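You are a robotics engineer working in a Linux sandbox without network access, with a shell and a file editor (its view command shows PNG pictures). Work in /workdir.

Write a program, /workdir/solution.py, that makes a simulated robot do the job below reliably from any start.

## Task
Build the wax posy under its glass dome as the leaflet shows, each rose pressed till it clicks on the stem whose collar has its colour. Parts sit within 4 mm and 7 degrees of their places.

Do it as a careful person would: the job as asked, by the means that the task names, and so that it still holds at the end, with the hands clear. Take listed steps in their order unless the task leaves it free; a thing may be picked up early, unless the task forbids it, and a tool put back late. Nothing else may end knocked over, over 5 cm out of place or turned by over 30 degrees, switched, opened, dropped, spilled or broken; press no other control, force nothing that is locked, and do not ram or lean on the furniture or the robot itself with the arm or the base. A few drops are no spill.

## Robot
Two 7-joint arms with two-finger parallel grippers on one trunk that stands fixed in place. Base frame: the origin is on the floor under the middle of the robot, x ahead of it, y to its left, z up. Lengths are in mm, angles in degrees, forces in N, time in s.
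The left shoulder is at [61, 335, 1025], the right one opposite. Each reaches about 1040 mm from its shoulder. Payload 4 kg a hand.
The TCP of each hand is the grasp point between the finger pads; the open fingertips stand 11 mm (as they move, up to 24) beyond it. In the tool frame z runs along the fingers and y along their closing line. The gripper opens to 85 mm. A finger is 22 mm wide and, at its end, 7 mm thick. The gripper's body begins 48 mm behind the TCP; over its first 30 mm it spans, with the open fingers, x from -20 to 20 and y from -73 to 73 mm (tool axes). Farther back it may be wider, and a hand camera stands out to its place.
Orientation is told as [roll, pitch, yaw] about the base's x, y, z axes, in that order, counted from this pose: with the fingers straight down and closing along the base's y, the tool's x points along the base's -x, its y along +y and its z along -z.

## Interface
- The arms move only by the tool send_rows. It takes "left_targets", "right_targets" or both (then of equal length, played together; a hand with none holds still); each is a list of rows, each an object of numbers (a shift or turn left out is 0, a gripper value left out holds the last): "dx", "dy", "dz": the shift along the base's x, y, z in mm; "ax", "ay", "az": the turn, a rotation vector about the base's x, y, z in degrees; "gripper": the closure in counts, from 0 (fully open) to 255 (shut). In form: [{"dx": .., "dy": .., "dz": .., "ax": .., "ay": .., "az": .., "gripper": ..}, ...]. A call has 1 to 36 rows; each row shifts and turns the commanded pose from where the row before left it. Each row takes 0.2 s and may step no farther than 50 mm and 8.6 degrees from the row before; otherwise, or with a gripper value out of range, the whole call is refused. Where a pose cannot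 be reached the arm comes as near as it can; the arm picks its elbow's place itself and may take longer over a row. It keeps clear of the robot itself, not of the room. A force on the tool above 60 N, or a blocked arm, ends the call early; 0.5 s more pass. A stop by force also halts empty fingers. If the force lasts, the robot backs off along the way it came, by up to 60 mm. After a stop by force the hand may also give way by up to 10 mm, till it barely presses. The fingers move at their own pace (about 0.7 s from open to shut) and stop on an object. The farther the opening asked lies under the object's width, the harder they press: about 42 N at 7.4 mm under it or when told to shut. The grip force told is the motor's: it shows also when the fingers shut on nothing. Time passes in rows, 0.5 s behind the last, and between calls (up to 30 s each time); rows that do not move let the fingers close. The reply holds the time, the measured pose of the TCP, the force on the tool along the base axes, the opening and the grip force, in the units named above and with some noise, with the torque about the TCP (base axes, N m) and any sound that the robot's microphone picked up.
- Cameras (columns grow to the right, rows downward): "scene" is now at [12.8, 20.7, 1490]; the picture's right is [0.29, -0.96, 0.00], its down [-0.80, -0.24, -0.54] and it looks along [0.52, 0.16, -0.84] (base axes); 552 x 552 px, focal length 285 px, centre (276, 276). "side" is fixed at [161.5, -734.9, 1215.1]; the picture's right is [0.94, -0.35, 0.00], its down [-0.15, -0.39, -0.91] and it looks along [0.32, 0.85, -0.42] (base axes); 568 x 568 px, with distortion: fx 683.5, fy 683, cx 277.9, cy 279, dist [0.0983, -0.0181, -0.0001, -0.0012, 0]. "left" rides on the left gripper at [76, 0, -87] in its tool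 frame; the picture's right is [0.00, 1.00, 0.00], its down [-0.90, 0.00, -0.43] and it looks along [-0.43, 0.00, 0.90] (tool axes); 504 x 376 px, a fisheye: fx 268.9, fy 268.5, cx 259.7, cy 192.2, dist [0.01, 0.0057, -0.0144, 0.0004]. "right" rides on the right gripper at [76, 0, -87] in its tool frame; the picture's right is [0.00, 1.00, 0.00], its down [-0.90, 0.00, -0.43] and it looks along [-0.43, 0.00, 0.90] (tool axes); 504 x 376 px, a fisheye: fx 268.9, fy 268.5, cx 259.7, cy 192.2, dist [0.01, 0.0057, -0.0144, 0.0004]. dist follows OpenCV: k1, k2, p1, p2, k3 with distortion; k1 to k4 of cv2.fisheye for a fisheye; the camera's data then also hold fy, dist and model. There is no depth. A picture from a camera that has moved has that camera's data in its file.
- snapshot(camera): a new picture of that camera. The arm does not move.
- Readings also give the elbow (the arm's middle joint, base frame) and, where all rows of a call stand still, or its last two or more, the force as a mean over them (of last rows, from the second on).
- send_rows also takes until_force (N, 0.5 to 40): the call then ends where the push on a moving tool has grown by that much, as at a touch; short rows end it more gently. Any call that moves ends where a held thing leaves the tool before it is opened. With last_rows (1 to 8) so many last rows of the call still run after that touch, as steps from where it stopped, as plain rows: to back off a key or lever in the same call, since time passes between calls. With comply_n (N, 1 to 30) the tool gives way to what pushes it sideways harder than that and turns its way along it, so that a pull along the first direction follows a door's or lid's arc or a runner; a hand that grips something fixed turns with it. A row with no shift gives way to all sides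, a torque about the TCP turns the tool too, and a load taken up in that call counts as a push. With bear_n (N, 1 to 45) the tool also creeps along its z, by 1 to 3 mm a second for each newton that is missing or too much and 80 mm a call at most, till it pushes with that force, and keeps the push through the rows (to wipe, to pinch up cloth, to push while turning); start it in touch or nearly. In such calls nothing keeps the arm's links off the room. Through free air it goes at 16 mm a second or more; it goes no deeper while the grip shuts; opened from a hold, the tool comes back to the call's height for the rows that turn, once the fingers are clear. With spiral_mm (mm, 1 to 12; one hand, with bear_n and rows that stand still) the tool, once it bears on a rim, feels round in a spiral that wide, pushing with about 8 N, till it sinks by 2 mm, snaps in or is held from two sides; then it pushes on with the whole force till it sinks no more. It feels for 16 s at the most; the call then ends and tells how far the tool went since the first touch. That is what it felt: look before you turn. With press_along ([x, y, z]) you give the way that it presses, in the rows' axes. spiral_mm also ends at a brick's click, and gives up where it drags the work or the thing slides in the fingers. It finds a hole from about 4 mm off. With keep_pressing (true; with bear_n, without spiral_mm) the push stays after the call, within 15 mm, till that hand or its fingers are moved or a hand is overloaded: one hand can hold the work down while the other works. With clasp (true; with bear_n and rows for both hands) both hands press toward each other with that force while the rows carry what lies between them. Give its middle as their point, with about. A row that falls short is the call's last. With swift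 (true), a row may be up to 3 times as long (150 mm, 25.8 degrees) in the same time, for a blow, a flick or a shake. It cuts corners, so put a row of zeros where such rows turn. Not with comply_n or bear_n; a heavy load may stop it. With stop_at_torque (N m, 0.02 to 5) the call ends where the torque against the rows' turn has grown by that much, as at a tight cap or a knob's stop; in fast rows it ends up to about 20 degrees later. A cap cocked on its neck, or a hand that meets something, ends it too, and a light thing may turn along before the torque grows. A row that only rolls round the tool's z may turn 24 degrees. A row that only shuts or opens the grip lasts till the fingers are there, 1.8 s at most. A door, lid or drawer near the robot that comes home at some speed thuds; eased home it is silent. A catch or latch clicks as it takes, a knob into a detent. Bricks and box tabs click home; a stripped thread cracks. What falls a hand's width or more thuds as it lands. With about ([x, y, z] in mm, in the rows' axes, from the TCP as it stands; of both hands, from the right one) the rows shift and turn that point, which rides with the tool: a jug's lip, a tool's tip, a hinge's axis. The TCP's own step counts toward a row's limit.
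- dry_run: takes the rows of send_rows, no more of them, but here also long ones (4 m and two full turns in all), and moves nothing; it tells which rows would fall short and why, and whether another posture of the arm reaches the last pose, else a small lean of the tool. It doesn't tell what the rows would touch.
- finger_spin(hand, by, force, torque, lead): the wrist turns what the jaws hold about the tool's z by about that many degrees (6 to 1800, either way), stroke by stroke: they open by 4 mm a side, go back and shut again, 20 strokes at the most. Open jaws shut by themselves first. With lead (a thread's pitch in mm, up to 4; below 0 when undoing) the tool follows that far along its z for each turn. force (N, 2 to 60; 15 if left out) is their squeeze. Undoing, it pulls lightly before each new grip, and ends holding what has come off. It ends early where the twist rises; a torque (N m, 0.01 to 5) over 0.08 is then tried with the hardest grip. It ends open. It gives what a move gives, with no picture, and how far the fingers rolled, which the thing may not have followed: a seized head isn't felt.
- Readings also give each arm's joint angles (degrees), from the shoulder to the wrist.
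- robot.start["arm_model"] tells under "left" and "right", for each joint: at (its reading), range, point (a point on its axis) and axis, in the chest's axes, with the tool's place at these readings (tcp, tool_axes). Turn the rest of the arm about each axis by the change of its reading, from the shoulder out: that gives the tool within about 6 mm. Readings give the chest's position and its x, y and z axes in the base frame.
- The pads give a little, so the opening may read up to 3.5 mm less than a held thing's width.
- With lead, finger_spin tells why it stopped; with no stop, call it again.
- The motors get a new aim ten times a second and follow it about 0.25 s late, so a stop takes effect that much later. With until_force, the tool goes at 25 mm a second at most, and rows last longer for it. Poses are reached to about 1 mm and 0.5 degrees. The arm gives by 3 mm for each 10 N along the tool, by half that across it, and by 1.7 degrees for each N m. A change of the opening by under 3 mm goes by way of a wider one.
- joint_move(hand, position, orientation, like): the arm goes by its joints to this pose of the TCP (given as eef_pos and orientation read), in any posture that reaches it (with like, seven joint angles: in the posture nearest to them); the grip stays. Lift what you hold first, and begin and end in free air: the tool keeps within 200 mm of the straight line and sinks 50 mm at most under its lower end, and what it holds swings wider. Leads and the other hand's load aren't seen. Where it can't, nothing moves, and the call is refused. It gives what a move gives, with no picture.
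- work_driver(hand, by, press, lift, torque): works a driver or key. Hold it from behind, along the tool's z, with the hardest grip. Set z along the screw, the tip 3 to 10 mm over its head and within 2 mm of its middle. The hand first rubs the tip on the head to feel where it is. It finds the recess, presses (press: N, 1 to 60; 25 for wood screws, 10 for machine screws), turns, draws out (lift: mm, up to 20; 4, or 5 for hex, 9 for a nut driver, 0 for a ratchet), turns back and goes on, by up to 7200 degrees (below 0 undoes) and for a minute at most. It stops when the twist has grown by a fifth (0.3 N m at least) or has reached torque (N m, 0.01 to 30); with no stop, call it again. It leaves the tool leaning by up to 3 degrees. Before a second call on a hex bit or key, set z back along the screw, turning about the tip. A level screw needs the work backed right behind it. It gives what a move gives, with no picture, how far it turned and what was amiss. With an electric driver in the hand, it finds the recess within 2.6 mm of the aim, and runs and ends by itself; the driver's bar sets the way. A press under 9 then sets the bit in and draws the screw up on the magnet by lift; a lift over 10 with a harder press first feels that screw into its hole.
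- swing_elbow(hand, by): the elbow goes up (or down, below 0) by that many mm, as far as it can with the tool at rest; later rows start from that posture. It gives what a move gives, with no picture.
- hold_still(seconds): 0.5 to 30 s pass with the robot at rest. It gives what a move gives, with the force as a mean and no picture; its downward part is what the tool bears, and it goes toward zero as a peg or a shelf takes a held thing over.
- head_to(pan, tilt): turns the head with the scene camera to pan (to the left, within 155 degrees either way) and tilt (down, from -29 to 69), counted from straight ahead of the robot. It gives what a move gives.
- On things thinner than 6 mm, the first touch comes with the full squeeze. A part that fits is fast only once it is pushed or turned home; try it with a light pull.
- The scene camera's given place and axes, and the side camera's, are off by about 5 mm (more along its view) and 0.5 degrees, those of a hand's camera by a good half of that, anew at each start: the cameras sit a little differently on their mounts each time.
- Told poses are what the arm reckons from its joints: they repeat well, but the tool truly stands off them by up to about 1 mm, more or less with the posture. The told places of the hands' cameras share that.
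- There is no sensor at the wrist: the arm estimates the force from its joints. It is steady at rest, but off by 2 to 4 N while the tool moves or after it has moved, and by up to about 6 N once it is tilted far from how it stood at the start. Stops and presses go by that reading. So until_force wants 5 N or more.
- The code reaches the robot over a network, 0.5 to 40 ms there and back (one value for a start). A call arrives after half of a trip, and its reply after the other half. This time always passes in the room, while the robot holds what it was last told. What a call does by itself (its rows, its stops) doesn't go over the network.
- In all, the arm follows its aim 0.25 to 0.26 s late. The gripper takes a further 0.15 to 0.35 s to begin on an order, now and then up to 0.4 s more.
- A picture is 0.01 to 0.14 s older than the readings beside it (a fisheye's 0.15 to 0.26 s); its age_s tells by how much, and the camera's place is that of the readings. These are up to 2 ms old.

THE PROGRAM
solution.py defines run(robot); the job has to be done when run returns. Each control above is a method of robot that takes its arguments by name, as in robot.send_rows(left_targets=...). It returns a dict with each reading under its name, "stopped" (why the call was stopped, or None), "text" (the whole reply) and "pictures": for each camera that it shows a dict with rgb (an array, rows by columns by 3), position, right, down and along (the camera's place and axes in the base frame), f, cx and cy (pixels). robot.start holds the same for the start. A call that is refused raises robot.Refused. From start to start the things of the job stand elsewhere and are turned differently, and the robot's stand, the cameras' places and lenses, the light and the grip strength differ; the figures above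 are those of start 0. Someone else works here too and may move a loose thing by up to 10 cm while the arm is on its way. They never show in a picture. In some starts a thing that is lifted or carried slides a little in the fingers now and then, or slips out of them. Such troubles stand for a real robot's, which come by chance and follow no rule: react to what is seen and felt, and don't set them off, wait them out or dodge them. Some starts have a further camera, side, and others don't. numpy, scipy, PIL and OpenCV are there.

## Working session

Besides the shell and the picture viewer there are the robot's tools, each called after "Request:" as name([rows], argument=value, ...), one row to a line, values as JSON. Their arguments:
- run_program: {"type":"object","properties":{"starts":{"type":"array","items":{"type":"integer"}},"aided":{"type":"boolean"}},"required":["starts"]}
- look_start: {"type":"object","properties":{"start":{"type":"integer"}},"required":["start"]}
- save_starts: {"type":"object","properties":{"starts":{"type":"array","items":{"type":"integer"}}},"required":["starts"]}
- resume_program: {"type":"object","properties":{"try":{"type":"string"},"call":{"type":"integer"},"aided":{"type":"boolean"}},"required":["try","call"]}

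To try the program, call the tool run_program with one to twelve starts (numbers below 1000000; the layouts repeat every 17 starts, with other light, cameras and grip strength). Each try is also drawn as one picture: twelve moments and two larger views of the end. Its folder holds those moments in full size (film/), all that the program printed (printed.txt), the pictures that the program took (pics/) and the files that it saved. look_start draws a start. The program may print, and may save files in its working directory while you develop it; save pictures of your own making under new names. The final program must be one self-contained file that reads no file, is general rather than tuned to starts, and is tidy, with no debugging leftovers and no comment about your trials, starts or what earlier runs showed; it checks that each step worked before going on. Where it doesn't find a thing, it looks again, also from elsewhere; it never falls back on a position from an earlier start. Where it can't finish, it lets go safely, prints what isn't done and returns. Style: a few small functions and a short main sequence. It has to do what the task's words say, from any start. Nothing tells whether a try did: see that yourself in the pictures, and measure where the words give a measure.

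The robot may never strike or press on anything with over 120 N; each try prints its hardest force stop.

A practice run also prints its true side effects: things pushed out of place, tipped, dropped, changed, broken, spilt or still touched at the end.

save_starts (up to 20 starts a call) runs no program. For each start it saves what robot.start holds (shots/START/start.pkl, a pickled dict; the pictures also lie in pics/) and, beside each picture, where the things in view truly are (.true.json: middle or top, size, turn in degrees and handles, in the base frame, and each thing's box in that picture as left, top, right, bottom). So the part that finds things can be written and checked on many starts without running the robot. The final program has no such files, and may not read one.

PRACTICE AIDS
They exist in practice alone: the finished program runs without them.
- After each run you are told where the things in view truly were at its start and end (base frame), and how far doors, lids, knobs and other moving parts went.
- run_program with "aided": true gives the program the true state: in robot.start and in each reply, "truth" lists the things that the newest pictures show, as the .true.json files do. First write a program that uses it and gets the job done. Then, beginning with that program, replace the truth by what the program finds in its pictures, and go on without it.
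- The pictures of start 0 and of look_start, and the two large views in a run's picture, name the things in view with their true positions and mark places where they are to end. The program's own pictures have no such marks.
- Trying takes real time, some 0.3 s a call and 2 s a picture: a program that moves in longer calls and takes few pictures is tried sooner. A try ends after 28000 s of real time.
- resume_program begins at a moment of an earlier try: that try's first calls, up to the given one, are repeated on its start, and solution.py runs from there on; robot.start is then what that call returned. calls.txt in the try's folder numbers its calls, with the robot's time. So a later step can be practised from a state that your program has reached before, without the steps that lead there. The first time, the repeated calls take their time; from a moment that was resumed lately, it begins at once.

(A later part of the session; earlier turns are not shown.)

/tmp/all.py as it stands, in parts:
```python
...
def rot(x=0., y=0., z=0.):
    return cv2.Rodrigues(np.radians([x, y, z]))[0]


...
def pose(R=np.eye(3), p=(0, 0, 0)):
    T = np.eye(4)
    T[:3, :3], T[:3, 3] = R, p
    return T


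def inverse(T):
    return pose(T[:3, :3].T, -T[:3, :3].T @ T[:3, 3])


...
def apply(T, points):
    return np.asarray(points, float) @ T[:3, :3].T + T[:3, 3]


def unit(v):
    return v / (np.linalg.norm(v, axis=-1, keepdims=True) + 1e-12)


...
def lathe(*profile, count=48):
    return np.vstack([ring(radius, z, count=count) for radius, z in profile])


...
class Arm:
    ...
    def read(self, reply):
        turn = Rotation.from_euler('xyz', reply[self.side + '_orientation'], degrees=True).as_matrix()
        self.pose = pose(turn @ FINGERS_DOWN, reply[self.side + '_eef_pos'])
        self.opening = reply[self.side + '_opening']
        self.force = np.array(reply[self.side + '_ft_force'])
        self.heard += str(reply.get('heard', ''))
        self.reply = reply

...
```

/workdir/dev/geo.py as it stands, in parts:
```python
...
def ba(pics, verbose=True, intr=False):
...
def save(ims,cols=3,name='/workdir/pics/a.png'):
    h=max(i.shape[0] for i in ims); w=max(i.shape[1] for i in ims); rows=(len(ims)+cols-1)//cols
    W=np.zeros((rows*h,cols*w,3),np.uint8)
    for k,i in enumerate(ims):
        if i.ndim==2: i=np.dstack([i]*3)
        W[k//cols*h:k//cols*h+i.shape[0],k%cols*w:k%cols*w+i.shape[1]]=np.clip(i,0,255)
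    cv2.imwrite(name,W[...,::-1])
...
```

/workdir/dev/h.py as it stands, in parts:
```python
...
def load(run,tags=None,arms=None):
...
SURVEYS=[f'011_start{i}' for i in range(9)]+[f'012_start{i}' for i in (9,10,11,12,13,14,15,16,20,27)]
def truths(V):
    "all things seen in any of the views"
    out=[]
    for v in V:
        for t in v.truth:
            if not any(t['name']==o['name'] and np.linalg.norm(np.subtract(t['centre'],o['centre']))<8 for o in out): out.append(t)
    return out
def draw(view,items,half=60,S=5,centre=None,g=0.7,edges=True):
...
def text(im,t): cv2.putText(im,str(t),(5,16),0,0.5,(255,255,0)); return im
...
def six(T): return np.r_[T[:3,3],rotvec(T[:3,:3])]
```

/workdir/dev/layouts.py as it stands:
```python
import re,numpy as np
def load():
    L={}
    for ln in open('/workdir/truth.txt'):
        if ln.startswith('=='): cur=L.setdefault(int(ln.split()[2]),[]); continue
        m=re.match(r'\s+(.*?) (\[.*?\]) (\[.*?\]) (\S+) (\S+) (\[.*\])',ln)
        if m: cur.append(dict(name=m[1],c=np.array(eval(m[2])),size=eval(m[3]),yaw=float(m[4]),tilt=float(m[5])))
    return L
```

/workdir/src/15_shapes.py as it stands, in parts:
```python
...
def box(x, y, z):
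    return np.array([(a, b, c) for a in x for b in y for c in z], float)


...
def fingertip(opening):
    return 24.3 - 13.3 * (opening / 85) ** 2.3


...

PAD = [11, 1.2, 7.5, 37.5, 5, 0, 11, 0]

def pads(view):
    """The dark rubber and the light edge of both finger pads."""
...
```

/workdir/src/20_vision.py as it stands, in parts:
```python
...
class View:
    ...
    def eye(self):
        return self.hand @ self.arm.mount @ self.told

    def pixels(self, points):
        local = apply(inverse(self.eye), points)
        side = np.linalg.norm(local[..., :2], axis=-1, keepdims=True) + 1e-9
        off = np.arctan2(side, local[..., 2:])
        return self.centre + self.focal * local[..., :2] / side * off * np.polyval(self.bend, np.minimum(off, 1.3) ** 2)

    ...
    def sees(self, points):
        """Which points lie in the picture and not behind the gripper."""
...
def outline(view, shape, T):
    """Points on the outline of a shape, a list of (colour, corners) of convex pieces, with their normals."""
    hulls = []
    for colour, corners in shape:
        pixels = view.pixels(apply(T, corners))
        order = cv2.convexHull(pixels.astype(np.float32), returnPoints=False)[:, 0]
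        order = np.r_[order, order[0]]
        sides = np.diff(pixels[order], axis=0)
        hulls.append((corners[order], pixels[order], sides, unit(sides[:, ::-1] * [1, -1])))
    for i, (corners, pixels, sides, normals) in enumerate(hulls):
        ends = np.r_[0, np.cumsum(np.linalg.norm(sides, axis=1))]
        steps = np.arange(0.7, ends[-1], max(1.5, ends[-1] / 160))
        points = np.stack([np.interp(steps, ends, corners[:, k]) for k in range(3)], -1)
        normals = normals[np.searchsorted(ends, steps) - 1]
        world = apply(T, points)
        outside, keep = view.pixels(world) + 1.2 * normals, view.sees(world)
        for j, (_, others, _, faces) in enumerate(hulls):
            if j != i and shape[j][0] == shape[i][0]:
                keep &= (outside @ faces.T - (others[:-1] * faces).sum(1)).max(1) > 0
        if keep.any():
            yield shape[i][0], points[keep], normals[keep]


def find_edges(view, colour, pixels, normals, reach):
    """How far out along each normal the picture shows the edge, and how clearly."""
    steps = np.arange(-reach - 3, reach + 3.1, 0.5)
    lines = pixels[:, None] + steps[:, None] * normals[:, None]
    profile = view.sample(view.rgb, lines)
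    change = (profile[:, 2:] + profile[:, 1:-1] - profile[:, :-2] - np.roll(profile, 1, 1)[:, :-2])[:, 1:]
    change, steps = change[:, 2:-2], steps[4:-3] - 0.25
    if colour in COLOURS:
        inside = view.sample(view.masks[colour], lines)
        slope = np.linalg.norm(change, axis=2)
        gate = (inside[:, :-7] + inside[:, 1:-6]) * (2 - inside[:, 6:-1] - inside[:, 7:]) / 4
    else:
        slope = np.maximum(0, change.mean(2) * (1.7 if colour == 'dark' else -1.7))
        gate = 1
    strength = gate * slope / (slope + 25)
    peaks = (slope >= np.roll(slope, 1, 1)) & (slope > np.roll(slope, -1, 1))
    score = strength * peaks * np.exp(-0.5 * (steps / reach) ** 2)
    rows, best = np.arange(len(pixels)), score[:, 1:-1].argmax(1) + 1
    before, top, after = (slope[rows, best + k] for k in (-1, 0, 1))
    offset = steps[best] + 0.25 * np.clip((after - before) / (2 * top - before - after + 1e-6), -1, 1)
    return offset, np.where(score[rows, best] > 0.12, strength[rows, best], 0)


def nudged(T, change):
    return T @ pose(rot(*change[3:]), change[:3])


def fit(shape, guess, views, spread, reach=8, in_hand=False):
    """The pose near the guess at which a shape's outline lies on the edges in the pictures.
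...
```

View /workdir/pics/a.png

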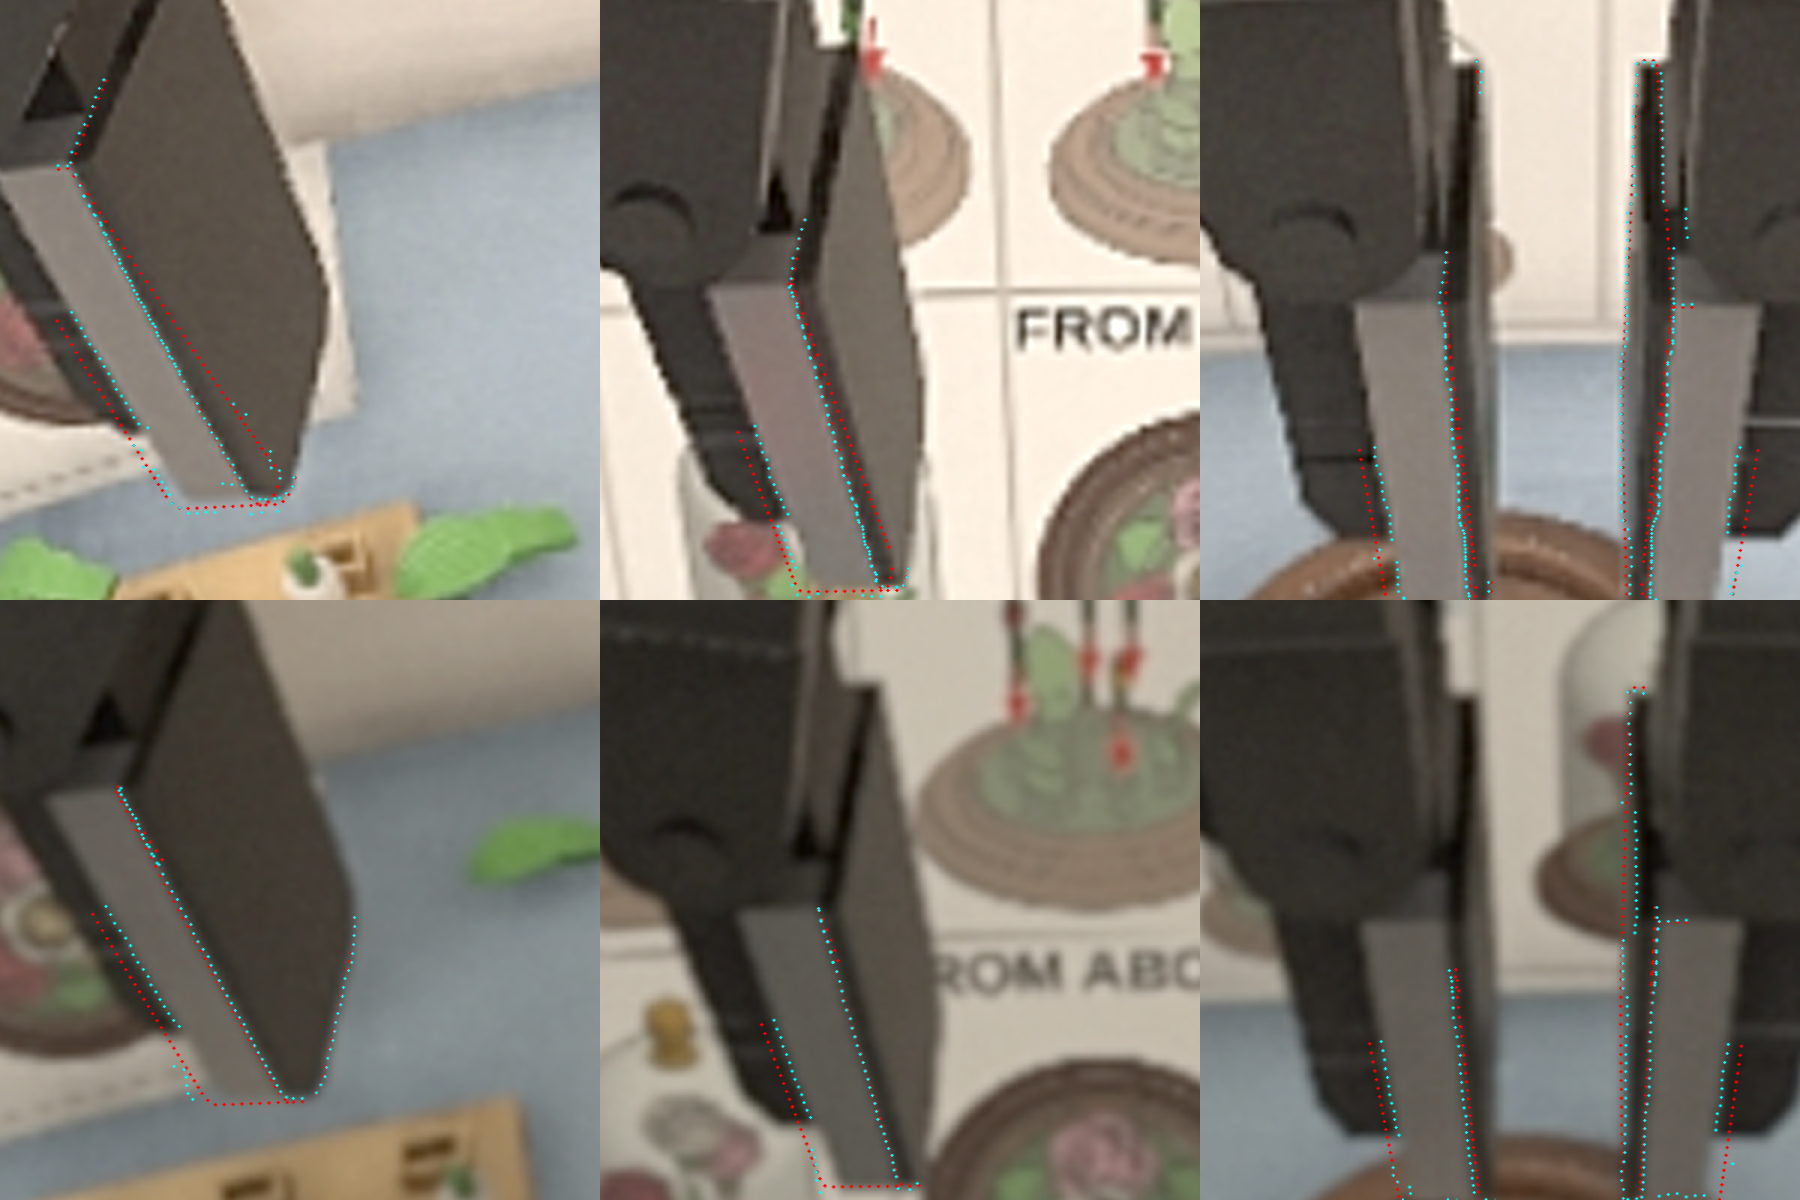

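```bash
cd /workdir; python - <<'E'
import re
s=open('src/20_vision.py').read()
s=s.replace("outside, keep = view.pixels(world) + 1.2 * normals, view.sees(world)","outside, keep = view.pixels(world) + 1.2 * normals, view.sees(world) | (shape[i][0] in ('rubber', 'steel'))")
s=s.replace("(1.7 if colour == 'dark' else -1.7)","(-1.7 if colour == 'steel' else 1.7)")
open('src/20_vision.py','w').write(s)
s=open('src/15_shapes.py').read()
s=s.replace("'dark'","'rubber'").replace("'light'","'steel'").replace("PAD = [11, 1.2, 7.5,","PAD = [11, 1.2, 6.6,")
open('src/15_shapes.py','w').write(s)
E
cat >> dev/h.py <<'E'
def tune(make,x0,cases,sd,rounds=4,reach=8,verbose=True):
    "make(x)->shape; cases: dicts(views,guess,spread,in_hand); finds the dimensions x that fit all cases"
    x=np.array(x0,float); x0=x.copy(); sd=np.broadcast_to(np.array(sd,float),x.shape)+1e-5; n=len(x)
    def dist(view,corners,T,px):
        P=view.pixels(apply(T,corners)); o=cv2.convexHull(P.astype(np.float32),returnPoints=False)[:,0]; P=P[np.r_[o,o[0]]]
        d=np.diff(P,axis=0); ok=np.linalg.norm(d,axis=1)>1e-6; N=unit(d[:,::-1]*[1,-1])[ok]; return (px@N.T-(P[:-1][ok]*N).sum(1)).max(1)
    for it in range(rounds):
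        H=np.diag(sd**-2); g=-(x-x0)/sd**2; allr=[]; qs=[]
        for c in cases:
            sh=make(x); T,q=fit(sh,c['guess'],c['views'],c['spread'],reach=reach,in_hand=c.get('in_hand',False)); c['T']=T; c['q']=q; qs.append(q)
            J=[];R=[];Wt=[]
            for v in c['views']:
                F=v.hand if c.get('in_hand') else np.eye(4); get=lambda x:(lambda s:s(v) if callable(s) else s)(make(x))
                S0=get(x); Sx=[get(x+0.01*e) for e in np.eye(n)]
                for colour,pts,nrm in outline(v,S0,F@T):
                    k=min((k for k in range(len(S0)) if S0[k][0]==colour),key=lambda k:np.abs(dist(v,S0[k][1],F@T,v.pixels(apply(F@T,pts)))).mean())
                    px=v.pixels(apply(F@T,pts)); off,w=find_edges(v,colour,px,nrm,3); e=px+off[:,None]*nrm
                    r=dist(v,S0[k][1],F@T,e)
                    J.append(np.array([r-dist(v,s[k][1],F@T,e) for s in Sx]+[r-dist(v,S0[k][1],F@nudged(T,0.01*d),e) for d in np.eye(6)]).T*100); R.append(r); Wt.append(w)
            if not J: continue
            J,R,Wt=map(np.concatenate,(J,R,Wt)); allr.append(R[Wt>0]); Wt=Wt/(1+(R/(1.5 if it<rounds-2 else 0.8))**2)**2
            A=J.T*Wt@J; b=J.T@(Wt*R); sp=np.array(c['spread'],float)+1e-4
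            A[n:,n:]+=np.diag(sp**-2); b[n:]-=six(inverse(c['guess'])@T)/sp**2; K=A[:n,n:]@np.linalg.inv(A[n:,n:])
            H=H+A[:n,:n]-K@A[n:,:n]; g=g+b[:n]-K@b[n:]
        x=x+np.linalg.solve(H,g); r=np.concatenate(allr)
        if verbose: print('x',x.round(2).tolist(),'mad',np.median(abs(r)).round(3),'q',np.mean(qs).round(2),flush=True)
    if verbose: print('sd',np.sqrt(np.diag(np.linalg.inv(H))).round(2))
    return x
E
cat > /tmp/a.py <<'E'
exec(open('/workdir/dev/h.py').read())
cases=[]
for r in SURVEYS[::2]:
    V=load(r)
    for v in V: v.masks={}; v.log=None
    for s in ('left','right'): cases.append(dict(views=[v for v in V if v.arm.side==s][1:],guess=np.eye(4),spread=[2,2,2,.3,.3,.3],in_hand=True))
def make(x):
    def f(view):
        PAD[:]=x; return pads(view)
    return f
x=tune(make,[11,1.2,6.6,37.5,5,0,11,0],cases,[.3,1,1,1,3,1,.3,.5],rounds=5)
X=np.array([six(c['T']) for c in cases]); print(X.mean(0),X.std(0))
ims=[]
for c in (cases[9],cases[13]): ims+=[draw(w,[(make(x),w.hand@c['T'])],half=50,S=6,centre=apply(w.hand,[0,w.opening/2,0])) for w in c['views'][0:5:2]]
save(ims,3)
E
time python /tmp/a.py
```

```text
x [11.0, 1.33, 6.56, 37.49, 4.44, 0.01, 10.98, -0.27] mad 0.49 q 0.67
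x [10.97, 1.4, 6.58, 37.33, 3.52, 0.0, 10.88, -0.44] mad 0.453 q 0.69
x [10.85, 1.43, 6.6, 37.13, 2.36, -0.02, 10.89, -0.58] mad 0.454 q 0.68
x [10.84, 1.45, 6.62, 36.9, 1.63, -0.02, 10.88, -0.34] mad 0.45 q 0.7
x [10.92, 1.45, 6.63, 36.82, 0.92, -0.01, 10.81, -0.19] mad 0.427 q 0.73
sd [0.19 0.01 0.01 0.28 0.07 0.01 0.19 0.28]
[ 0.34 -0.98  0.37  0.1   0.23 -0.05] [2.71 1.21 2.48 0.17 0.14 0.3 ]
real	0m20.700s
user	0m19.384s
sys	0m0.382s
```

View /workdir/pics/a.png

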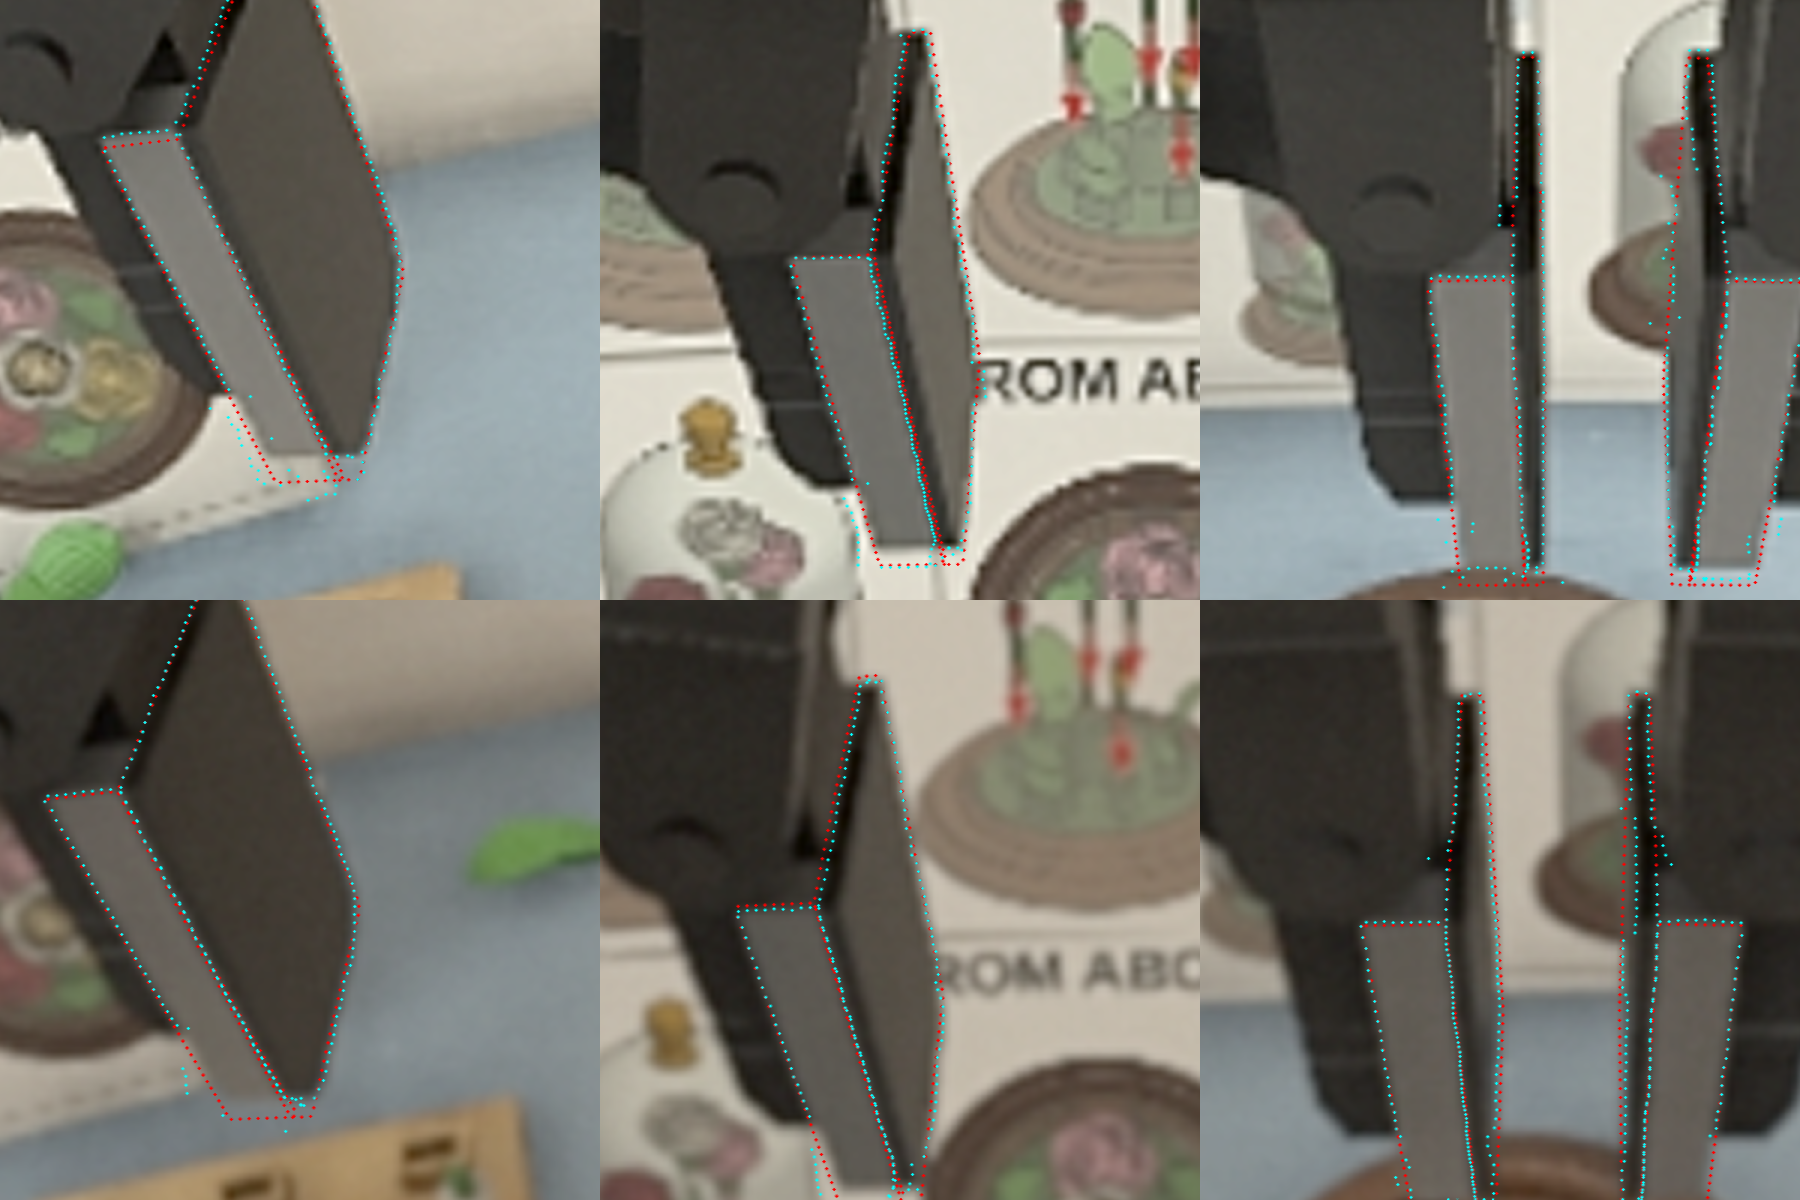

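```bash
cd /workdir; python - <<'E'
s=open('src/15_shapes.py').read()
s=s.replace("return 24.3 - 13.3 * (opening / 85) ** 2.3","return np.sqrt(57.5 ** 2 - (opening / 2 - 5.6) ** 2) - 33")
i=s.index("PAD = ")
s=s[:i]+'''PAD = [11, 1.3, 6.6, 37.5, 5, 0, 11, 0, 0, 0, 0, 0]


def pads(view):
    """The dark rubber and the light edge of both finger pads."""
    half, rubber, thick, long, r, dy, far, dz, sy, sz, t0, t1 = PAD
    u = view.opening / 85
    y, z = view.opening / 2 + dy + sy * u, fingertip(view.opening) + dz + sz * u
    bow = np.radians(np.arange(0, 91, 15))
    edge = np.c_[half - r + r * np.cos(bow), 0 * bow, r * np.sin(bow) - r]
    edge = np.vstack([edge, [half, 0, -long]])
    face = np.vstack([edge, edge * [-1, 1, 1] + [half - far, 0, 0]])
    T = pose(rot(x=t0 + t1 * u), [0, y, z])
    one = [('rubber', apply(T, np.vstack([face, face + [0, rubber, 0]]))),
           ('steel', apply(T, box([half], [rubber, thick], [-long, -18])))]
    return one + [(colour, corners * [1, -1, 1]) for colour, corners in one]


'''
open('src/15_shapes.py','w').write(s)
s=open('/tmp/a.py').read()
s=s.replace("[11,1.2,6.6,37.5,5,0,11,0],cases,[.3,1,1,1,3,1,.3,.5]","[11,1.3,6.6,37.5,5,0,11,0,0,0,0,0],cases,[.01,1,1,1,3,1,.3,.01,1,1,1,1]")
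open('/tmp/a.py','w').write(s)
E
time python /tmp/a.py
```

```text
x [11.0, 1.33, 6.54, 37.65, 5.37, 0.07, 11.15, 0.0, 0.18, 0.07, -0.05, 0.23] mad 0.323 q 0.88
x [11.0, 1.35, 6.57, 37.85, 5.47, 0.1, 11.23, 0.0, 0.38, 0.04, -0.09, 0.26] mad 0.305 q 0.86
x [11.0, 1.36, 6.58, 37.99, 5.56, 0.11, 11.27, 0.0, 0.49, 0.01, -0.09, 0.26] mad 0.305 q 0.86
x [11.0, 1.39, 6.61, 37.98, 5.48, 0.11, 11.18, 0.0, 0.43, 0.0, -0.11, 0.2] mad 0.306 q 0.86
x [11.0, 1.4, 6.62, 37.96, 5.44, 0.12, 11.14, 0.0, 0.41, -0.01, -0.12, 0.19] mad 0.306 q 0.86
sd [0.01 0.02 0.02 0.09 0.11 0.02 0.06 0.01 0.1  0.05 0.04 0.07]
[ 0.05 -0.75  0.94  0.16  0.12 -0.11] [2.73 1.71 2.89 0.25 0.15 0.34]
real	0m25.929s
user	0m20.700s
sys	0m0.500s
```

View /workdir/pics/a.png

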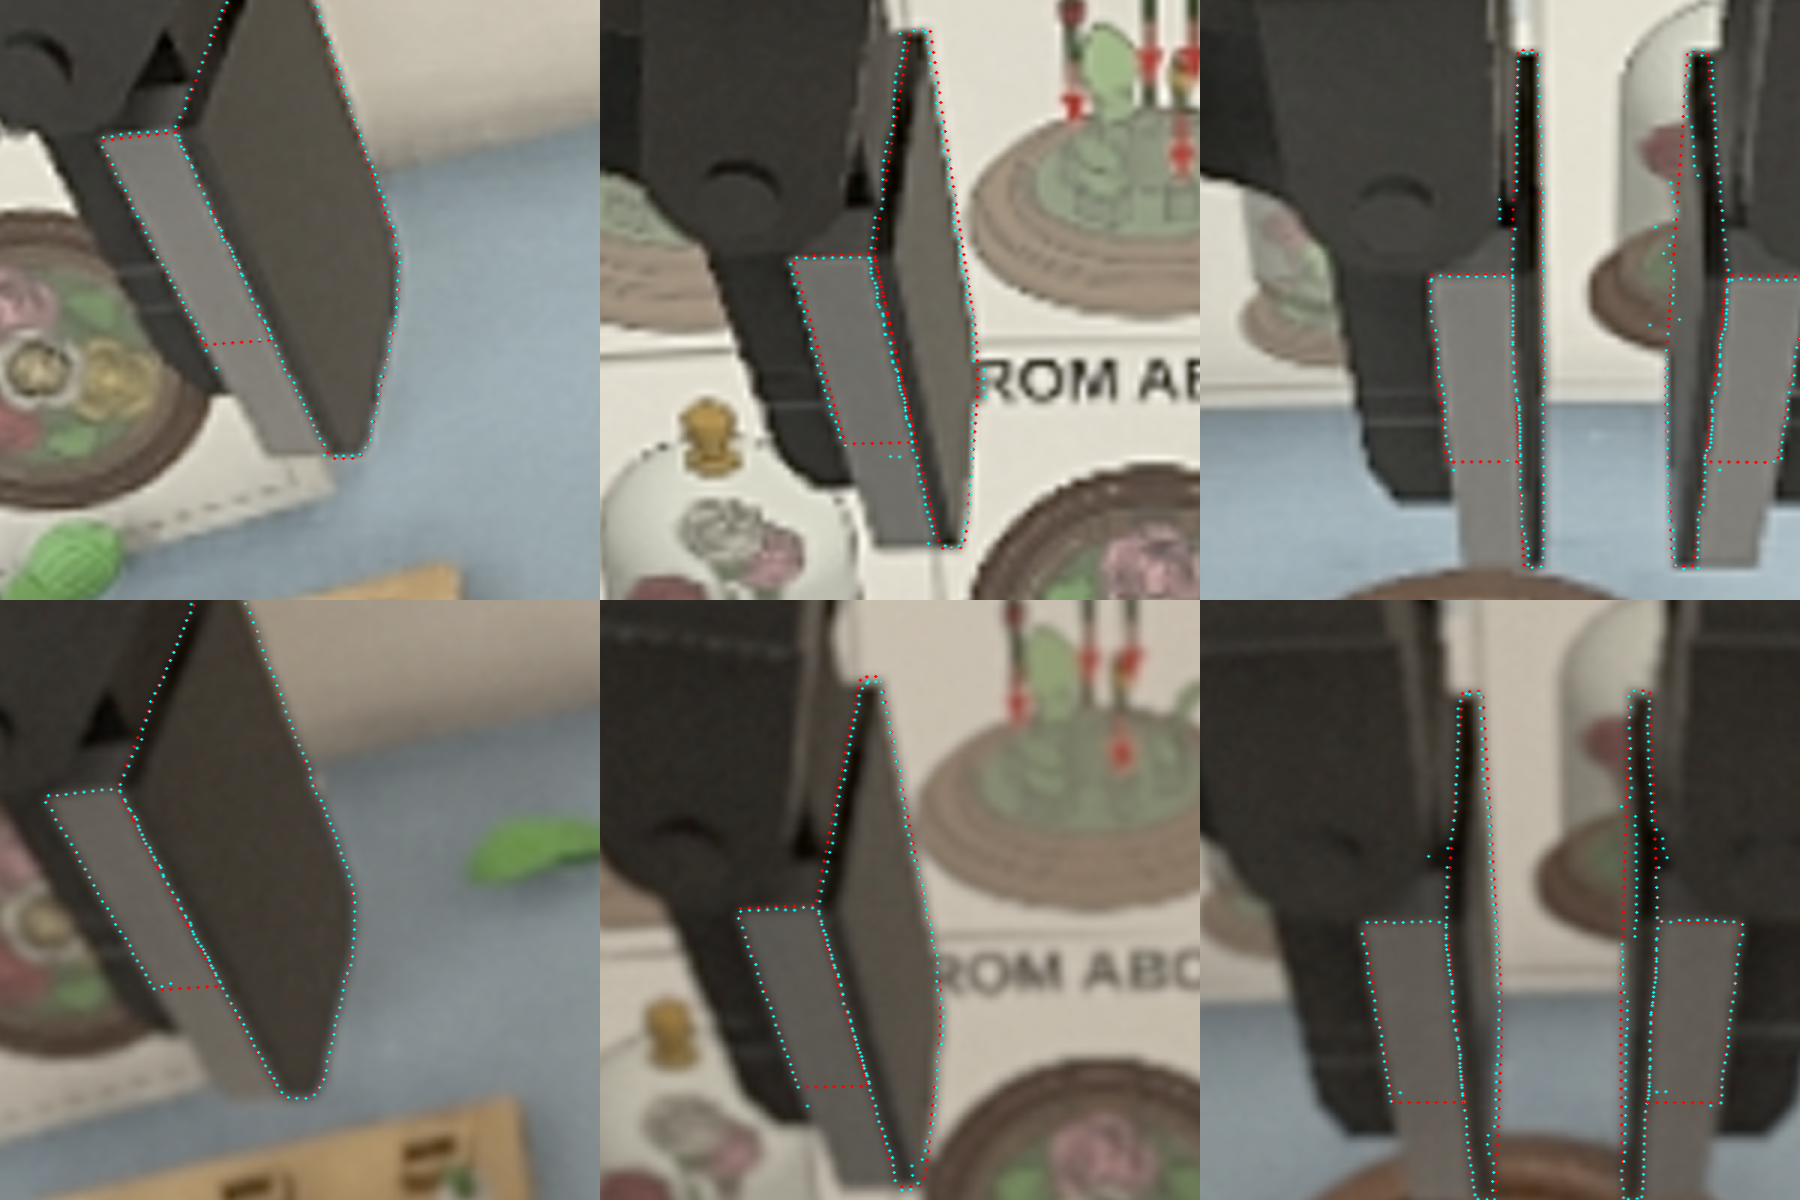

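```bash
cd /workdir; python - <<'E'
s=open('src/15_shapes.py').read()
s=s.replace("PAD = [11, 1.3, 6.6, 37.5, 5, 0, 11, 0, 0, 0, 0, 0]","PAD = [11, 1.35, 6.6, 37.7, 5.4, 0.1, 11.1, 0, 0.1, 0, 0, 0]")
open('src/15_shapes.py','w').write(s)
E
cat >> dev/h.py <<'E'
def calibrate(V,n=99):
    out={}
    for A in {v.arm for v in V}:
        W=[v for v in V if v.arm is A and v.tag not in ('start',) and not any(k in v.tag for k in ('held','over','in','own')) or v.arm is A and v.tag=='fing'][:n]
        if not W: continue
        T,q=max((fit(pads,pose(p=g),W[:2],[3,3,3,.3,.3,.3],reach=8,in_hand=True) for g in ([0,0,0],[3,0,3],[-3,0,-3],[0,3,0],[0,-3,0])),key=lambda r:r[1])
        A.mount=inverse(T)@A.mount
        T,q=fit(pads,np.eye(4),W,[1,1,1,.3,.3,.3],reach=3,in_hand=True); A.mount=inverse(T)@A.mount; out[A.side]=q
    return out
E
cat > /tmp/a.py <<'E'
exec(open('/workdir/dev/h.py').read())
import geo
def corr(v): return six(inverse(v.told)@v.arm.mount@v.told)
V=load('004_start1',['cal','fing']); print(calibrate(V),corr(V[0]), 'BA: 0.69,-0.27,1.37; 0.15,0.1,-0.08')
D=[]
for r in SURVEYS[:12]:
    V=load(r); q=calibrate(V)
    for s in ('right',):
        W=[v for v in V if v.arm.side==s]; print(r,round(q[s],2),corr(W[0]),end=' ')
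        x=geo.ba([v.log['pic'] for v in W]); D.append(corr(W[0])-x)
print(np.median(D,0),np.std(D,0))
E
time python /tmp/a.py
```

```text
{'right': np.float64(0.7244969748135641)} [ 0.14  0.26 -0.41  0.21  0.3  -0.22] BA: 0.69,-0.27,1.37; 0.15,0.1,-0.08
011_start0 0.89 [ 0.27 -1.25  2.25 -0.47 -0.11 -0.22] matches 1520 inl 951 rms 0.405 mad 0.441 x [-0.19  0.15  2.7   0.18 -0.22 -0.21] sd [1.78 0.7  0.33 0.18 0.05 0.02]
011_start1 0.76 [ 0.61  0.04 -0.8   0.05  0.2   0.22] matches 1882 inl 1329 rms 0.435 mad 0.353 x [-0.27  1.06  1.36  0.28  0.1  -0.27] sd [0.92 0.67 0.28 0.13 0.04 0.02]
011_start2 0.85 [-0.12  2.34  1.05 -0.14  0.17  0.25] matches 1802 inl 1060 rms 0.416 mad 0.586 x [-1.26  2.52  1.56  0.32  0.07  0.14] sd [0.88 0.68 0.25 0.15 0.05 0.02]
011_start3 0.84 [ 1.18  2.17 -0.34 -0.15  0.14  0.18] matches 2195 inl 1413 rms 0.47 mad 0.518 x [ 4.37 -2.15  4.33 -0.24  0.04  0.31] sd [1.   0.61 0.29 0.1  0.05 0.02]
011_start4 0.83 [ 0.64  2.51  2.36 -0.39 -0.15  0.  ] matches 2620 inl 1553 rms 0.377 mad 0.452 x [ 0.85  3.51  3.59 -0.18 -0.26 -0.14] sd [0.47 0.49 0.16 0.08 0.03 0.02]
011_start5 0.83 [ 2.09 -0.41 -2.23 -0.26  0.05 -0.61] matches 2733 inl 1601 rms 0.416 mad 0.547 x [ 2.62  1.43 -0.46  0.19 -0.06 -0.38] sd [1.59 0.75 0.31 0.19 0.04 0.02]
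011_start6 0.83 [-0.85  1.46 -4.61  0.03  0.12 -0.3 ] matches 2206 inl 1386 rms 0.375 mad 0.39 x [ 1.54 -1.44 -2.41 -0.41  0.   -0.19] sd [0.75 0.57 0.23 0.09 0.04 0.02]
011_start7 0.71 [ 2.01  2.63  0.36 -0.11  0.43 -0.08] matches 2566 inl 1373 rms 0.425 mad 0.939 x [-3.01  3.19  1.33  0.33  0.25  0.25] sd [1.58 0.7  0.29 0.16 0.05 0.02]
011_start8 0.85 [ 2.93 -1.85 -2.54 -0.12  0.06  0.14] matches 2810 inl 1595 rms 0.39 mad 0.581 x [ 2.1  -3.05 -1.5   0.17 -0.03  0.2 ] sd [0.6  0.55 0.21 0.11 0.04 0.01]
012_start9 0.83 [ 0.13  1.44  2.84 -0.22 -0.42  0.3 ] matches 2668 inl 1442 rms 0.432 mad 0.892 x [ 2.37  0.97  4.78 -0.38 -0.31 -0.07] sd [0.65 0.58 0.23 0.11 0.04 0.02]
012_start10 0.83 [ 0.87 -1.93  0.73 -0.2   0.07  0.32] matches 2037 inl 1362 rms 0.423 mad 0.377 x [ 1.24 -1.28  2.73  0.14  0.04  0.08] sd [0.85 0.48 0.23 0.07 0.04 0.02]
012_start11 0.86 [-0.42 -2.16  5.46 -0.17  0.23  0.13] matches 1556 inl 1172 rms 0.386 mad 0.243 x [ 0.47 -1.07  7.12  0.04  0.14 -0.06] sd [0.5  0.44 0.21 0.07 0.04 0.02]
[-0.29 -0.61 -1.71 -0.27  0.1   0.05] [2.04 1.78 1.06 0.29 0.07 0.23]
real	0m52.656s
user	0m45.907s
sys	0m3.829s
```

```bash
cd /workdir; cat > /tmp/a.py <<'E'
exec(open('/workdir/dev/h.py').read())
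V=load('005_start1'); 
ims=[]
import geo
for i in (16,18,20,22): ims.append(V[i].rgb[::-1,::-1])
V=load('006_start1')
for i in (0,2,8,9,10,11,15,20): ims.append(text(np.ascontiguousarray(V[i].rgb[::-1,::-1]).astype(np.uint8),i))
save(ims,4)
E
time python /tmp/a.py
```

```text
real	0m1.297s
user	0m1.009s
sys	0m0.206s
```

View /workdir/pics/a.png

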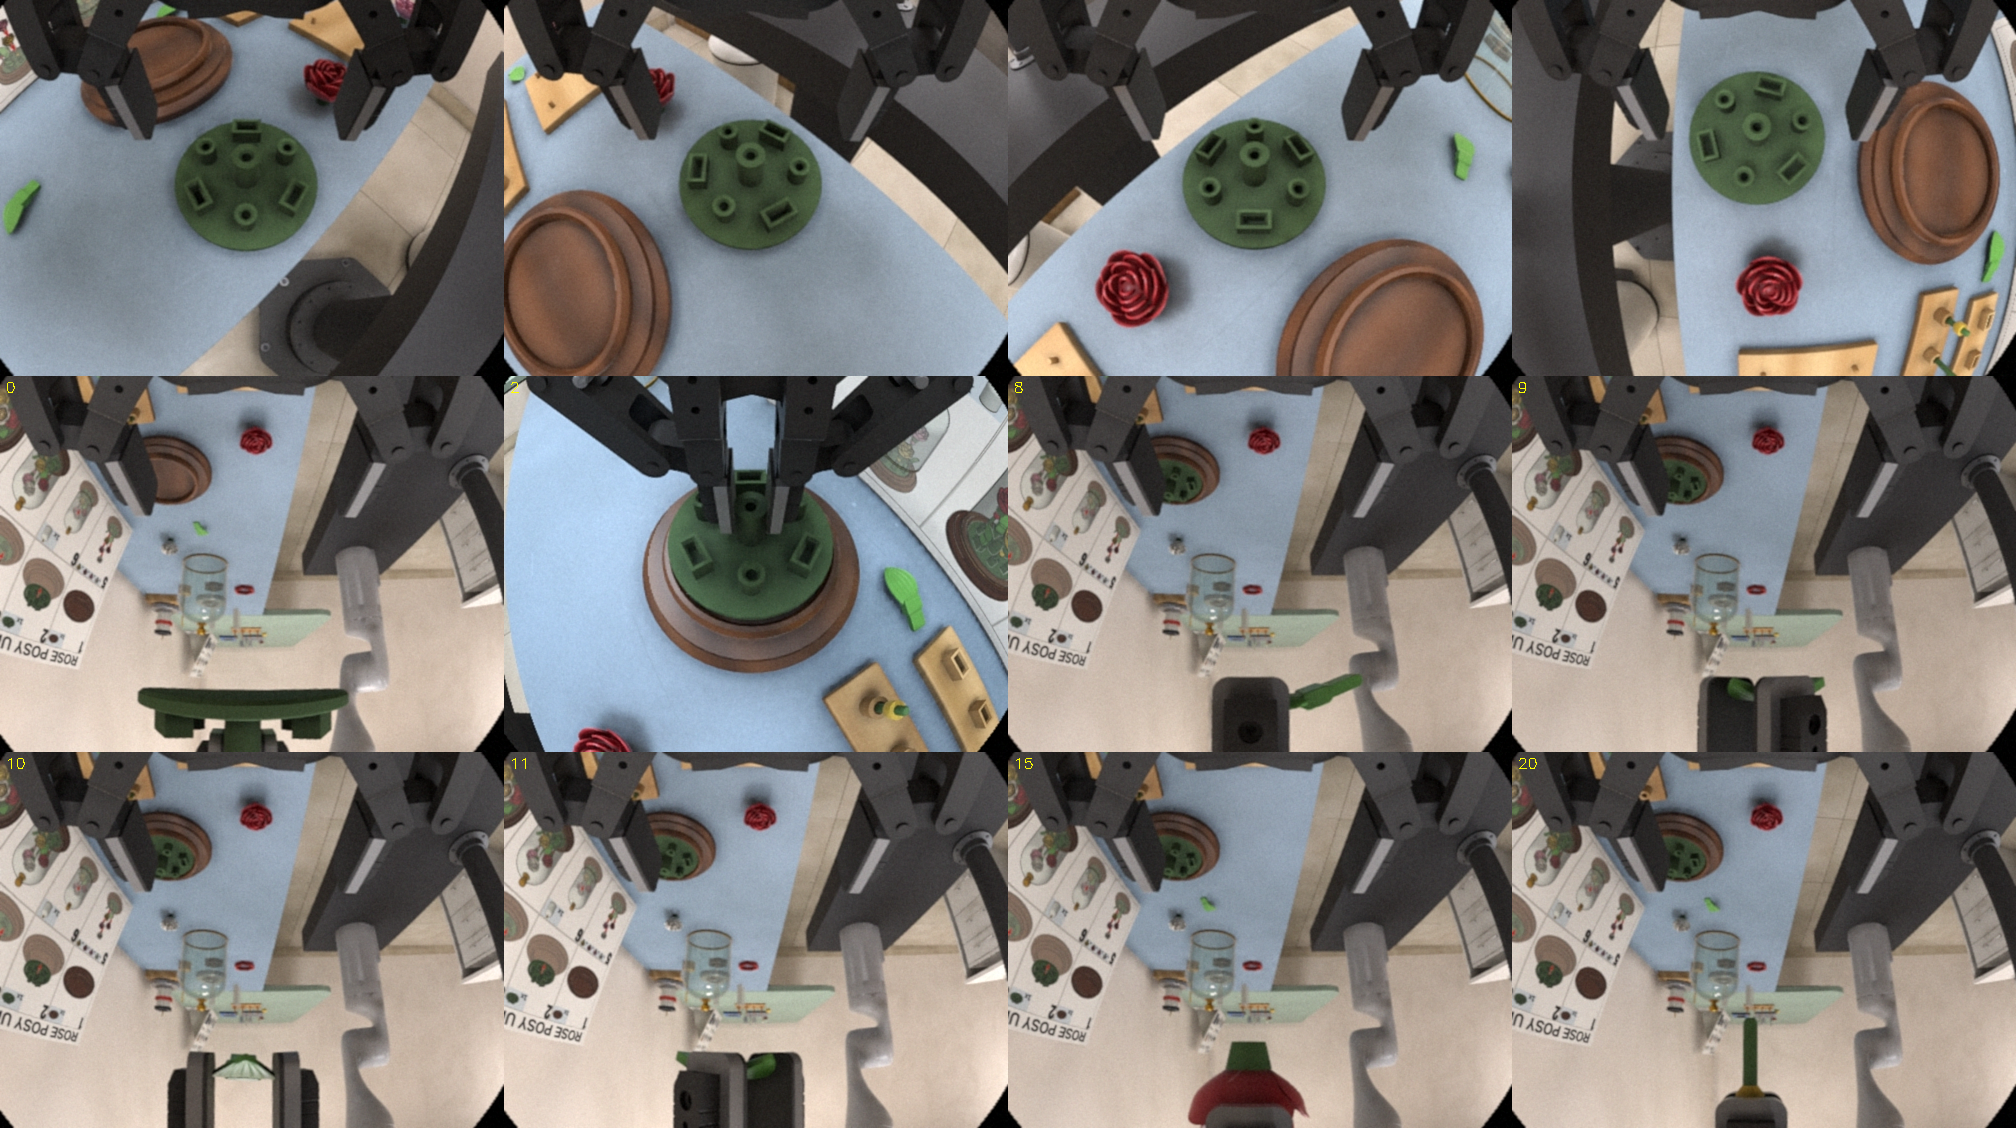

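```bash
cd /workdir; cat > /tmp/a.py <<'E'
exec(open('/workdir/dev/h.py').read())
from layouts import load as LL
cases=[]
for r in SURVEYS[::2]:
    V=load(r); calibrate(V); TT=truths(V)
    b=[t for t in TT if 'walnut' in t['name']]
    if not b: print('no base',r); continue
    for v in V: v.masks={'walnut':v.masks['walnut']}; v.log=None
    for s in ('left','right'): cases.append(dict(r=r,s=s,views=[v for v in V if v.arm.side==s][1:],guess=pose(p=b[0]['centre'][:2]+[740]),spread=[3,3,3,0,0,0]))
make=lambda x:[('walnut',lathe((x[0],x[1]),(x[0],x[2]),(x[3],x[4]),(x[5],27),count=96))]
x=tune(make,[72,0,7,62,18,53.5],cases,[1,.01,3,3,3,2],rounds=4)
for c in cases: print(c['r'],c['s'],c['T'][:3,3]-c['guess'][:3,3],round(c['q'],2))
print(np.mean([c['T'][:3,3]-c['guess'][:3,3] for c in cases],0))
ims=[]
for c in (cases[9],cases[13]): ims+=[draw(w,[(make(x),c['T'])],half=75,S=4) for w in c['views'][0:5:2]]
save(ims,3)
E
time python /tmp/a.py
```

```text
x [71.66, 0.0, 7.02, 62.31, 18.05, 52.45] mad 0.245 q 0.96
x [71.64, 0.0, 6.85, 63.17, 16.93, 51.19] mad 0.209 q 0.97
x [71.64, 0.0, 6.84, 63.54, 16.55, 50.61] mad 0.201 q 0.97
x [71.64, 0.0, 6.84, 63.73, 16.33, 49.91] mad 0.2 q 0.97
sd [0.04 0.01 0.17 0.56 0.57 0.43]
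011_start0 left [-0.85  0.53  1.82] 1.0
011_start0 right [ 2.61 -0.74  3.9 ] 0.96
011_start2 left [-1.88 -0.54  2.84] 0.96
011_start2 right [1.04 0.19 3.21] 0.99
011_start4 left [-0.87  0.95  1.93] 0.99
011_start4 right [0.53 0.58 3.92] 0.99
011_start6 left [-0.47 -0.16  2.47] 0.99
011_start6 right [-2.23  0.44  2.47] 1.0
011_start8 left [0.78 0.25 1.12] 0.96
011_start8 right [0.19 0.16 2.98] 0.98
012_start10 left [-2.81 -0.92  0.9 ] 0.99
012_start10 right [0.77 0.03 3.62] 0.99
012_start12 left [-0.62 -0.15  1.51] 1.0
012_start12 right [-0.85 -0.59  2.51] 0.99
012_start14 left [-0.55  0.27  1.2 ] 0.99
012_start14 right [-0.55  0.68  2.82] 0.99
012_start16 left [-1.35  0.7  -0.45] 0.78
012_start16 right [ 0.73 -0.65  3.53] 0.99
012_start27 left [0.13 0.26 1.64] 0.96
012_start27 right [0.3  0.37 2.98] 0.99
[-0.3   0.08  2.35]
real	0m17.924s
user	0m14.578s
sys	0m0.389s
```

```bash
cd /workdir; cat > /tmp/a.py <<'E'
exec(open('/workdir/dev/h.py').read())
BASE=[('walnut',lathe((71.7,0),(71.7,7),(63.5,16.5),(52,27),count=96))]
res={}
for r in SURVEYS:
    V=load(r); calibrate(V); TT=truths(V)
    b=[t for t in TT if 'walnut' in t['name']][0]; G=pose(p=b['centre'][:2]+[740])
    for s in ('left','right'):
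        W=[v for v in V if v.arm.side==s][1:]; A=W[0].arm; M=A.mount.copy(); c=W[0].told[:3,3]
        for name,sr,sel in (('free',.3,slice(0,4)),('tight',.05,slice(0,4)),('fixed',0,slice(0,4)),('fixed85',0,slice(0,1)),('fixed60',0,slice(1,2)),('fixed40',0,slice(2,3)),('fixed25',0,slice(3,4))):
            p=apply(M,[0,0,0]); A.mount=pose(p=p)
            T,q=fit(pads,np.eye(4),W[sel],[3,3,3,sr,sr,sr],reach=4,in_hand=True); A.mount=inverse(T)@A.mount
            res.setdefault((name,s),[]).append(fit(BASE,G,W,[3,3,3,0,0,0])[0][:3,3]-G[:3,3])
for k,v in sorted(res.items()): print(k,np.mean(v,0),np.std(v,0))
E
time python /tmp/a.py
```

```text
('fixed', 'left') [-0.56 -0.62  2.28] [1.18 0.82 0.9 ]
('fixed', 'right') [-0.56 -0.34  2.49] [0.99 1.1  0.76]
('fixed25', 'left') [-0.03 -0.61  1.88] [1.18 0.83 0.87]
('fixed25', 'right') [-0.52 -0.34  2.2 ] [1.03 1.15 0.73]
('fixed40', 'left') [-0.71 -0.6   2.26] [1.17 0.81 0.89]
('fixed40', 'right') [-0.4  -0.31  2.56] [0.99 1.12 0.8 ]
('fixed60', 'left') [-0.78 -0.59  2.46] [1.17 0.85 0.98]
('fixed60', 'right') [-0.5  -0.3   2.66] [1.   1.07 0.84]
('fixed85', 'left') [-0.45 -0.69  2.25] [1.21 0.92 0.93]
('fixed85', 'right') [-0.63 -0.4   2.4 ] [0.97 1.13 0.8 ]
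('free', 'left') [-0.24  0.    1.51] [0.94 0.55 0.7 ]
('free', 'right') [0.2  0.1  2.96] [0.92 0.57 0.45]
('tight', 'left') [-0.54 -0.51  2.16] [1.16 0.75 0.79]
('tight', 'right') [-0.54 -0.23  2.56] [0.97 0.99 0.66]
real	0m42.865s
user	0m41.875s
sys	0m0.182s
```

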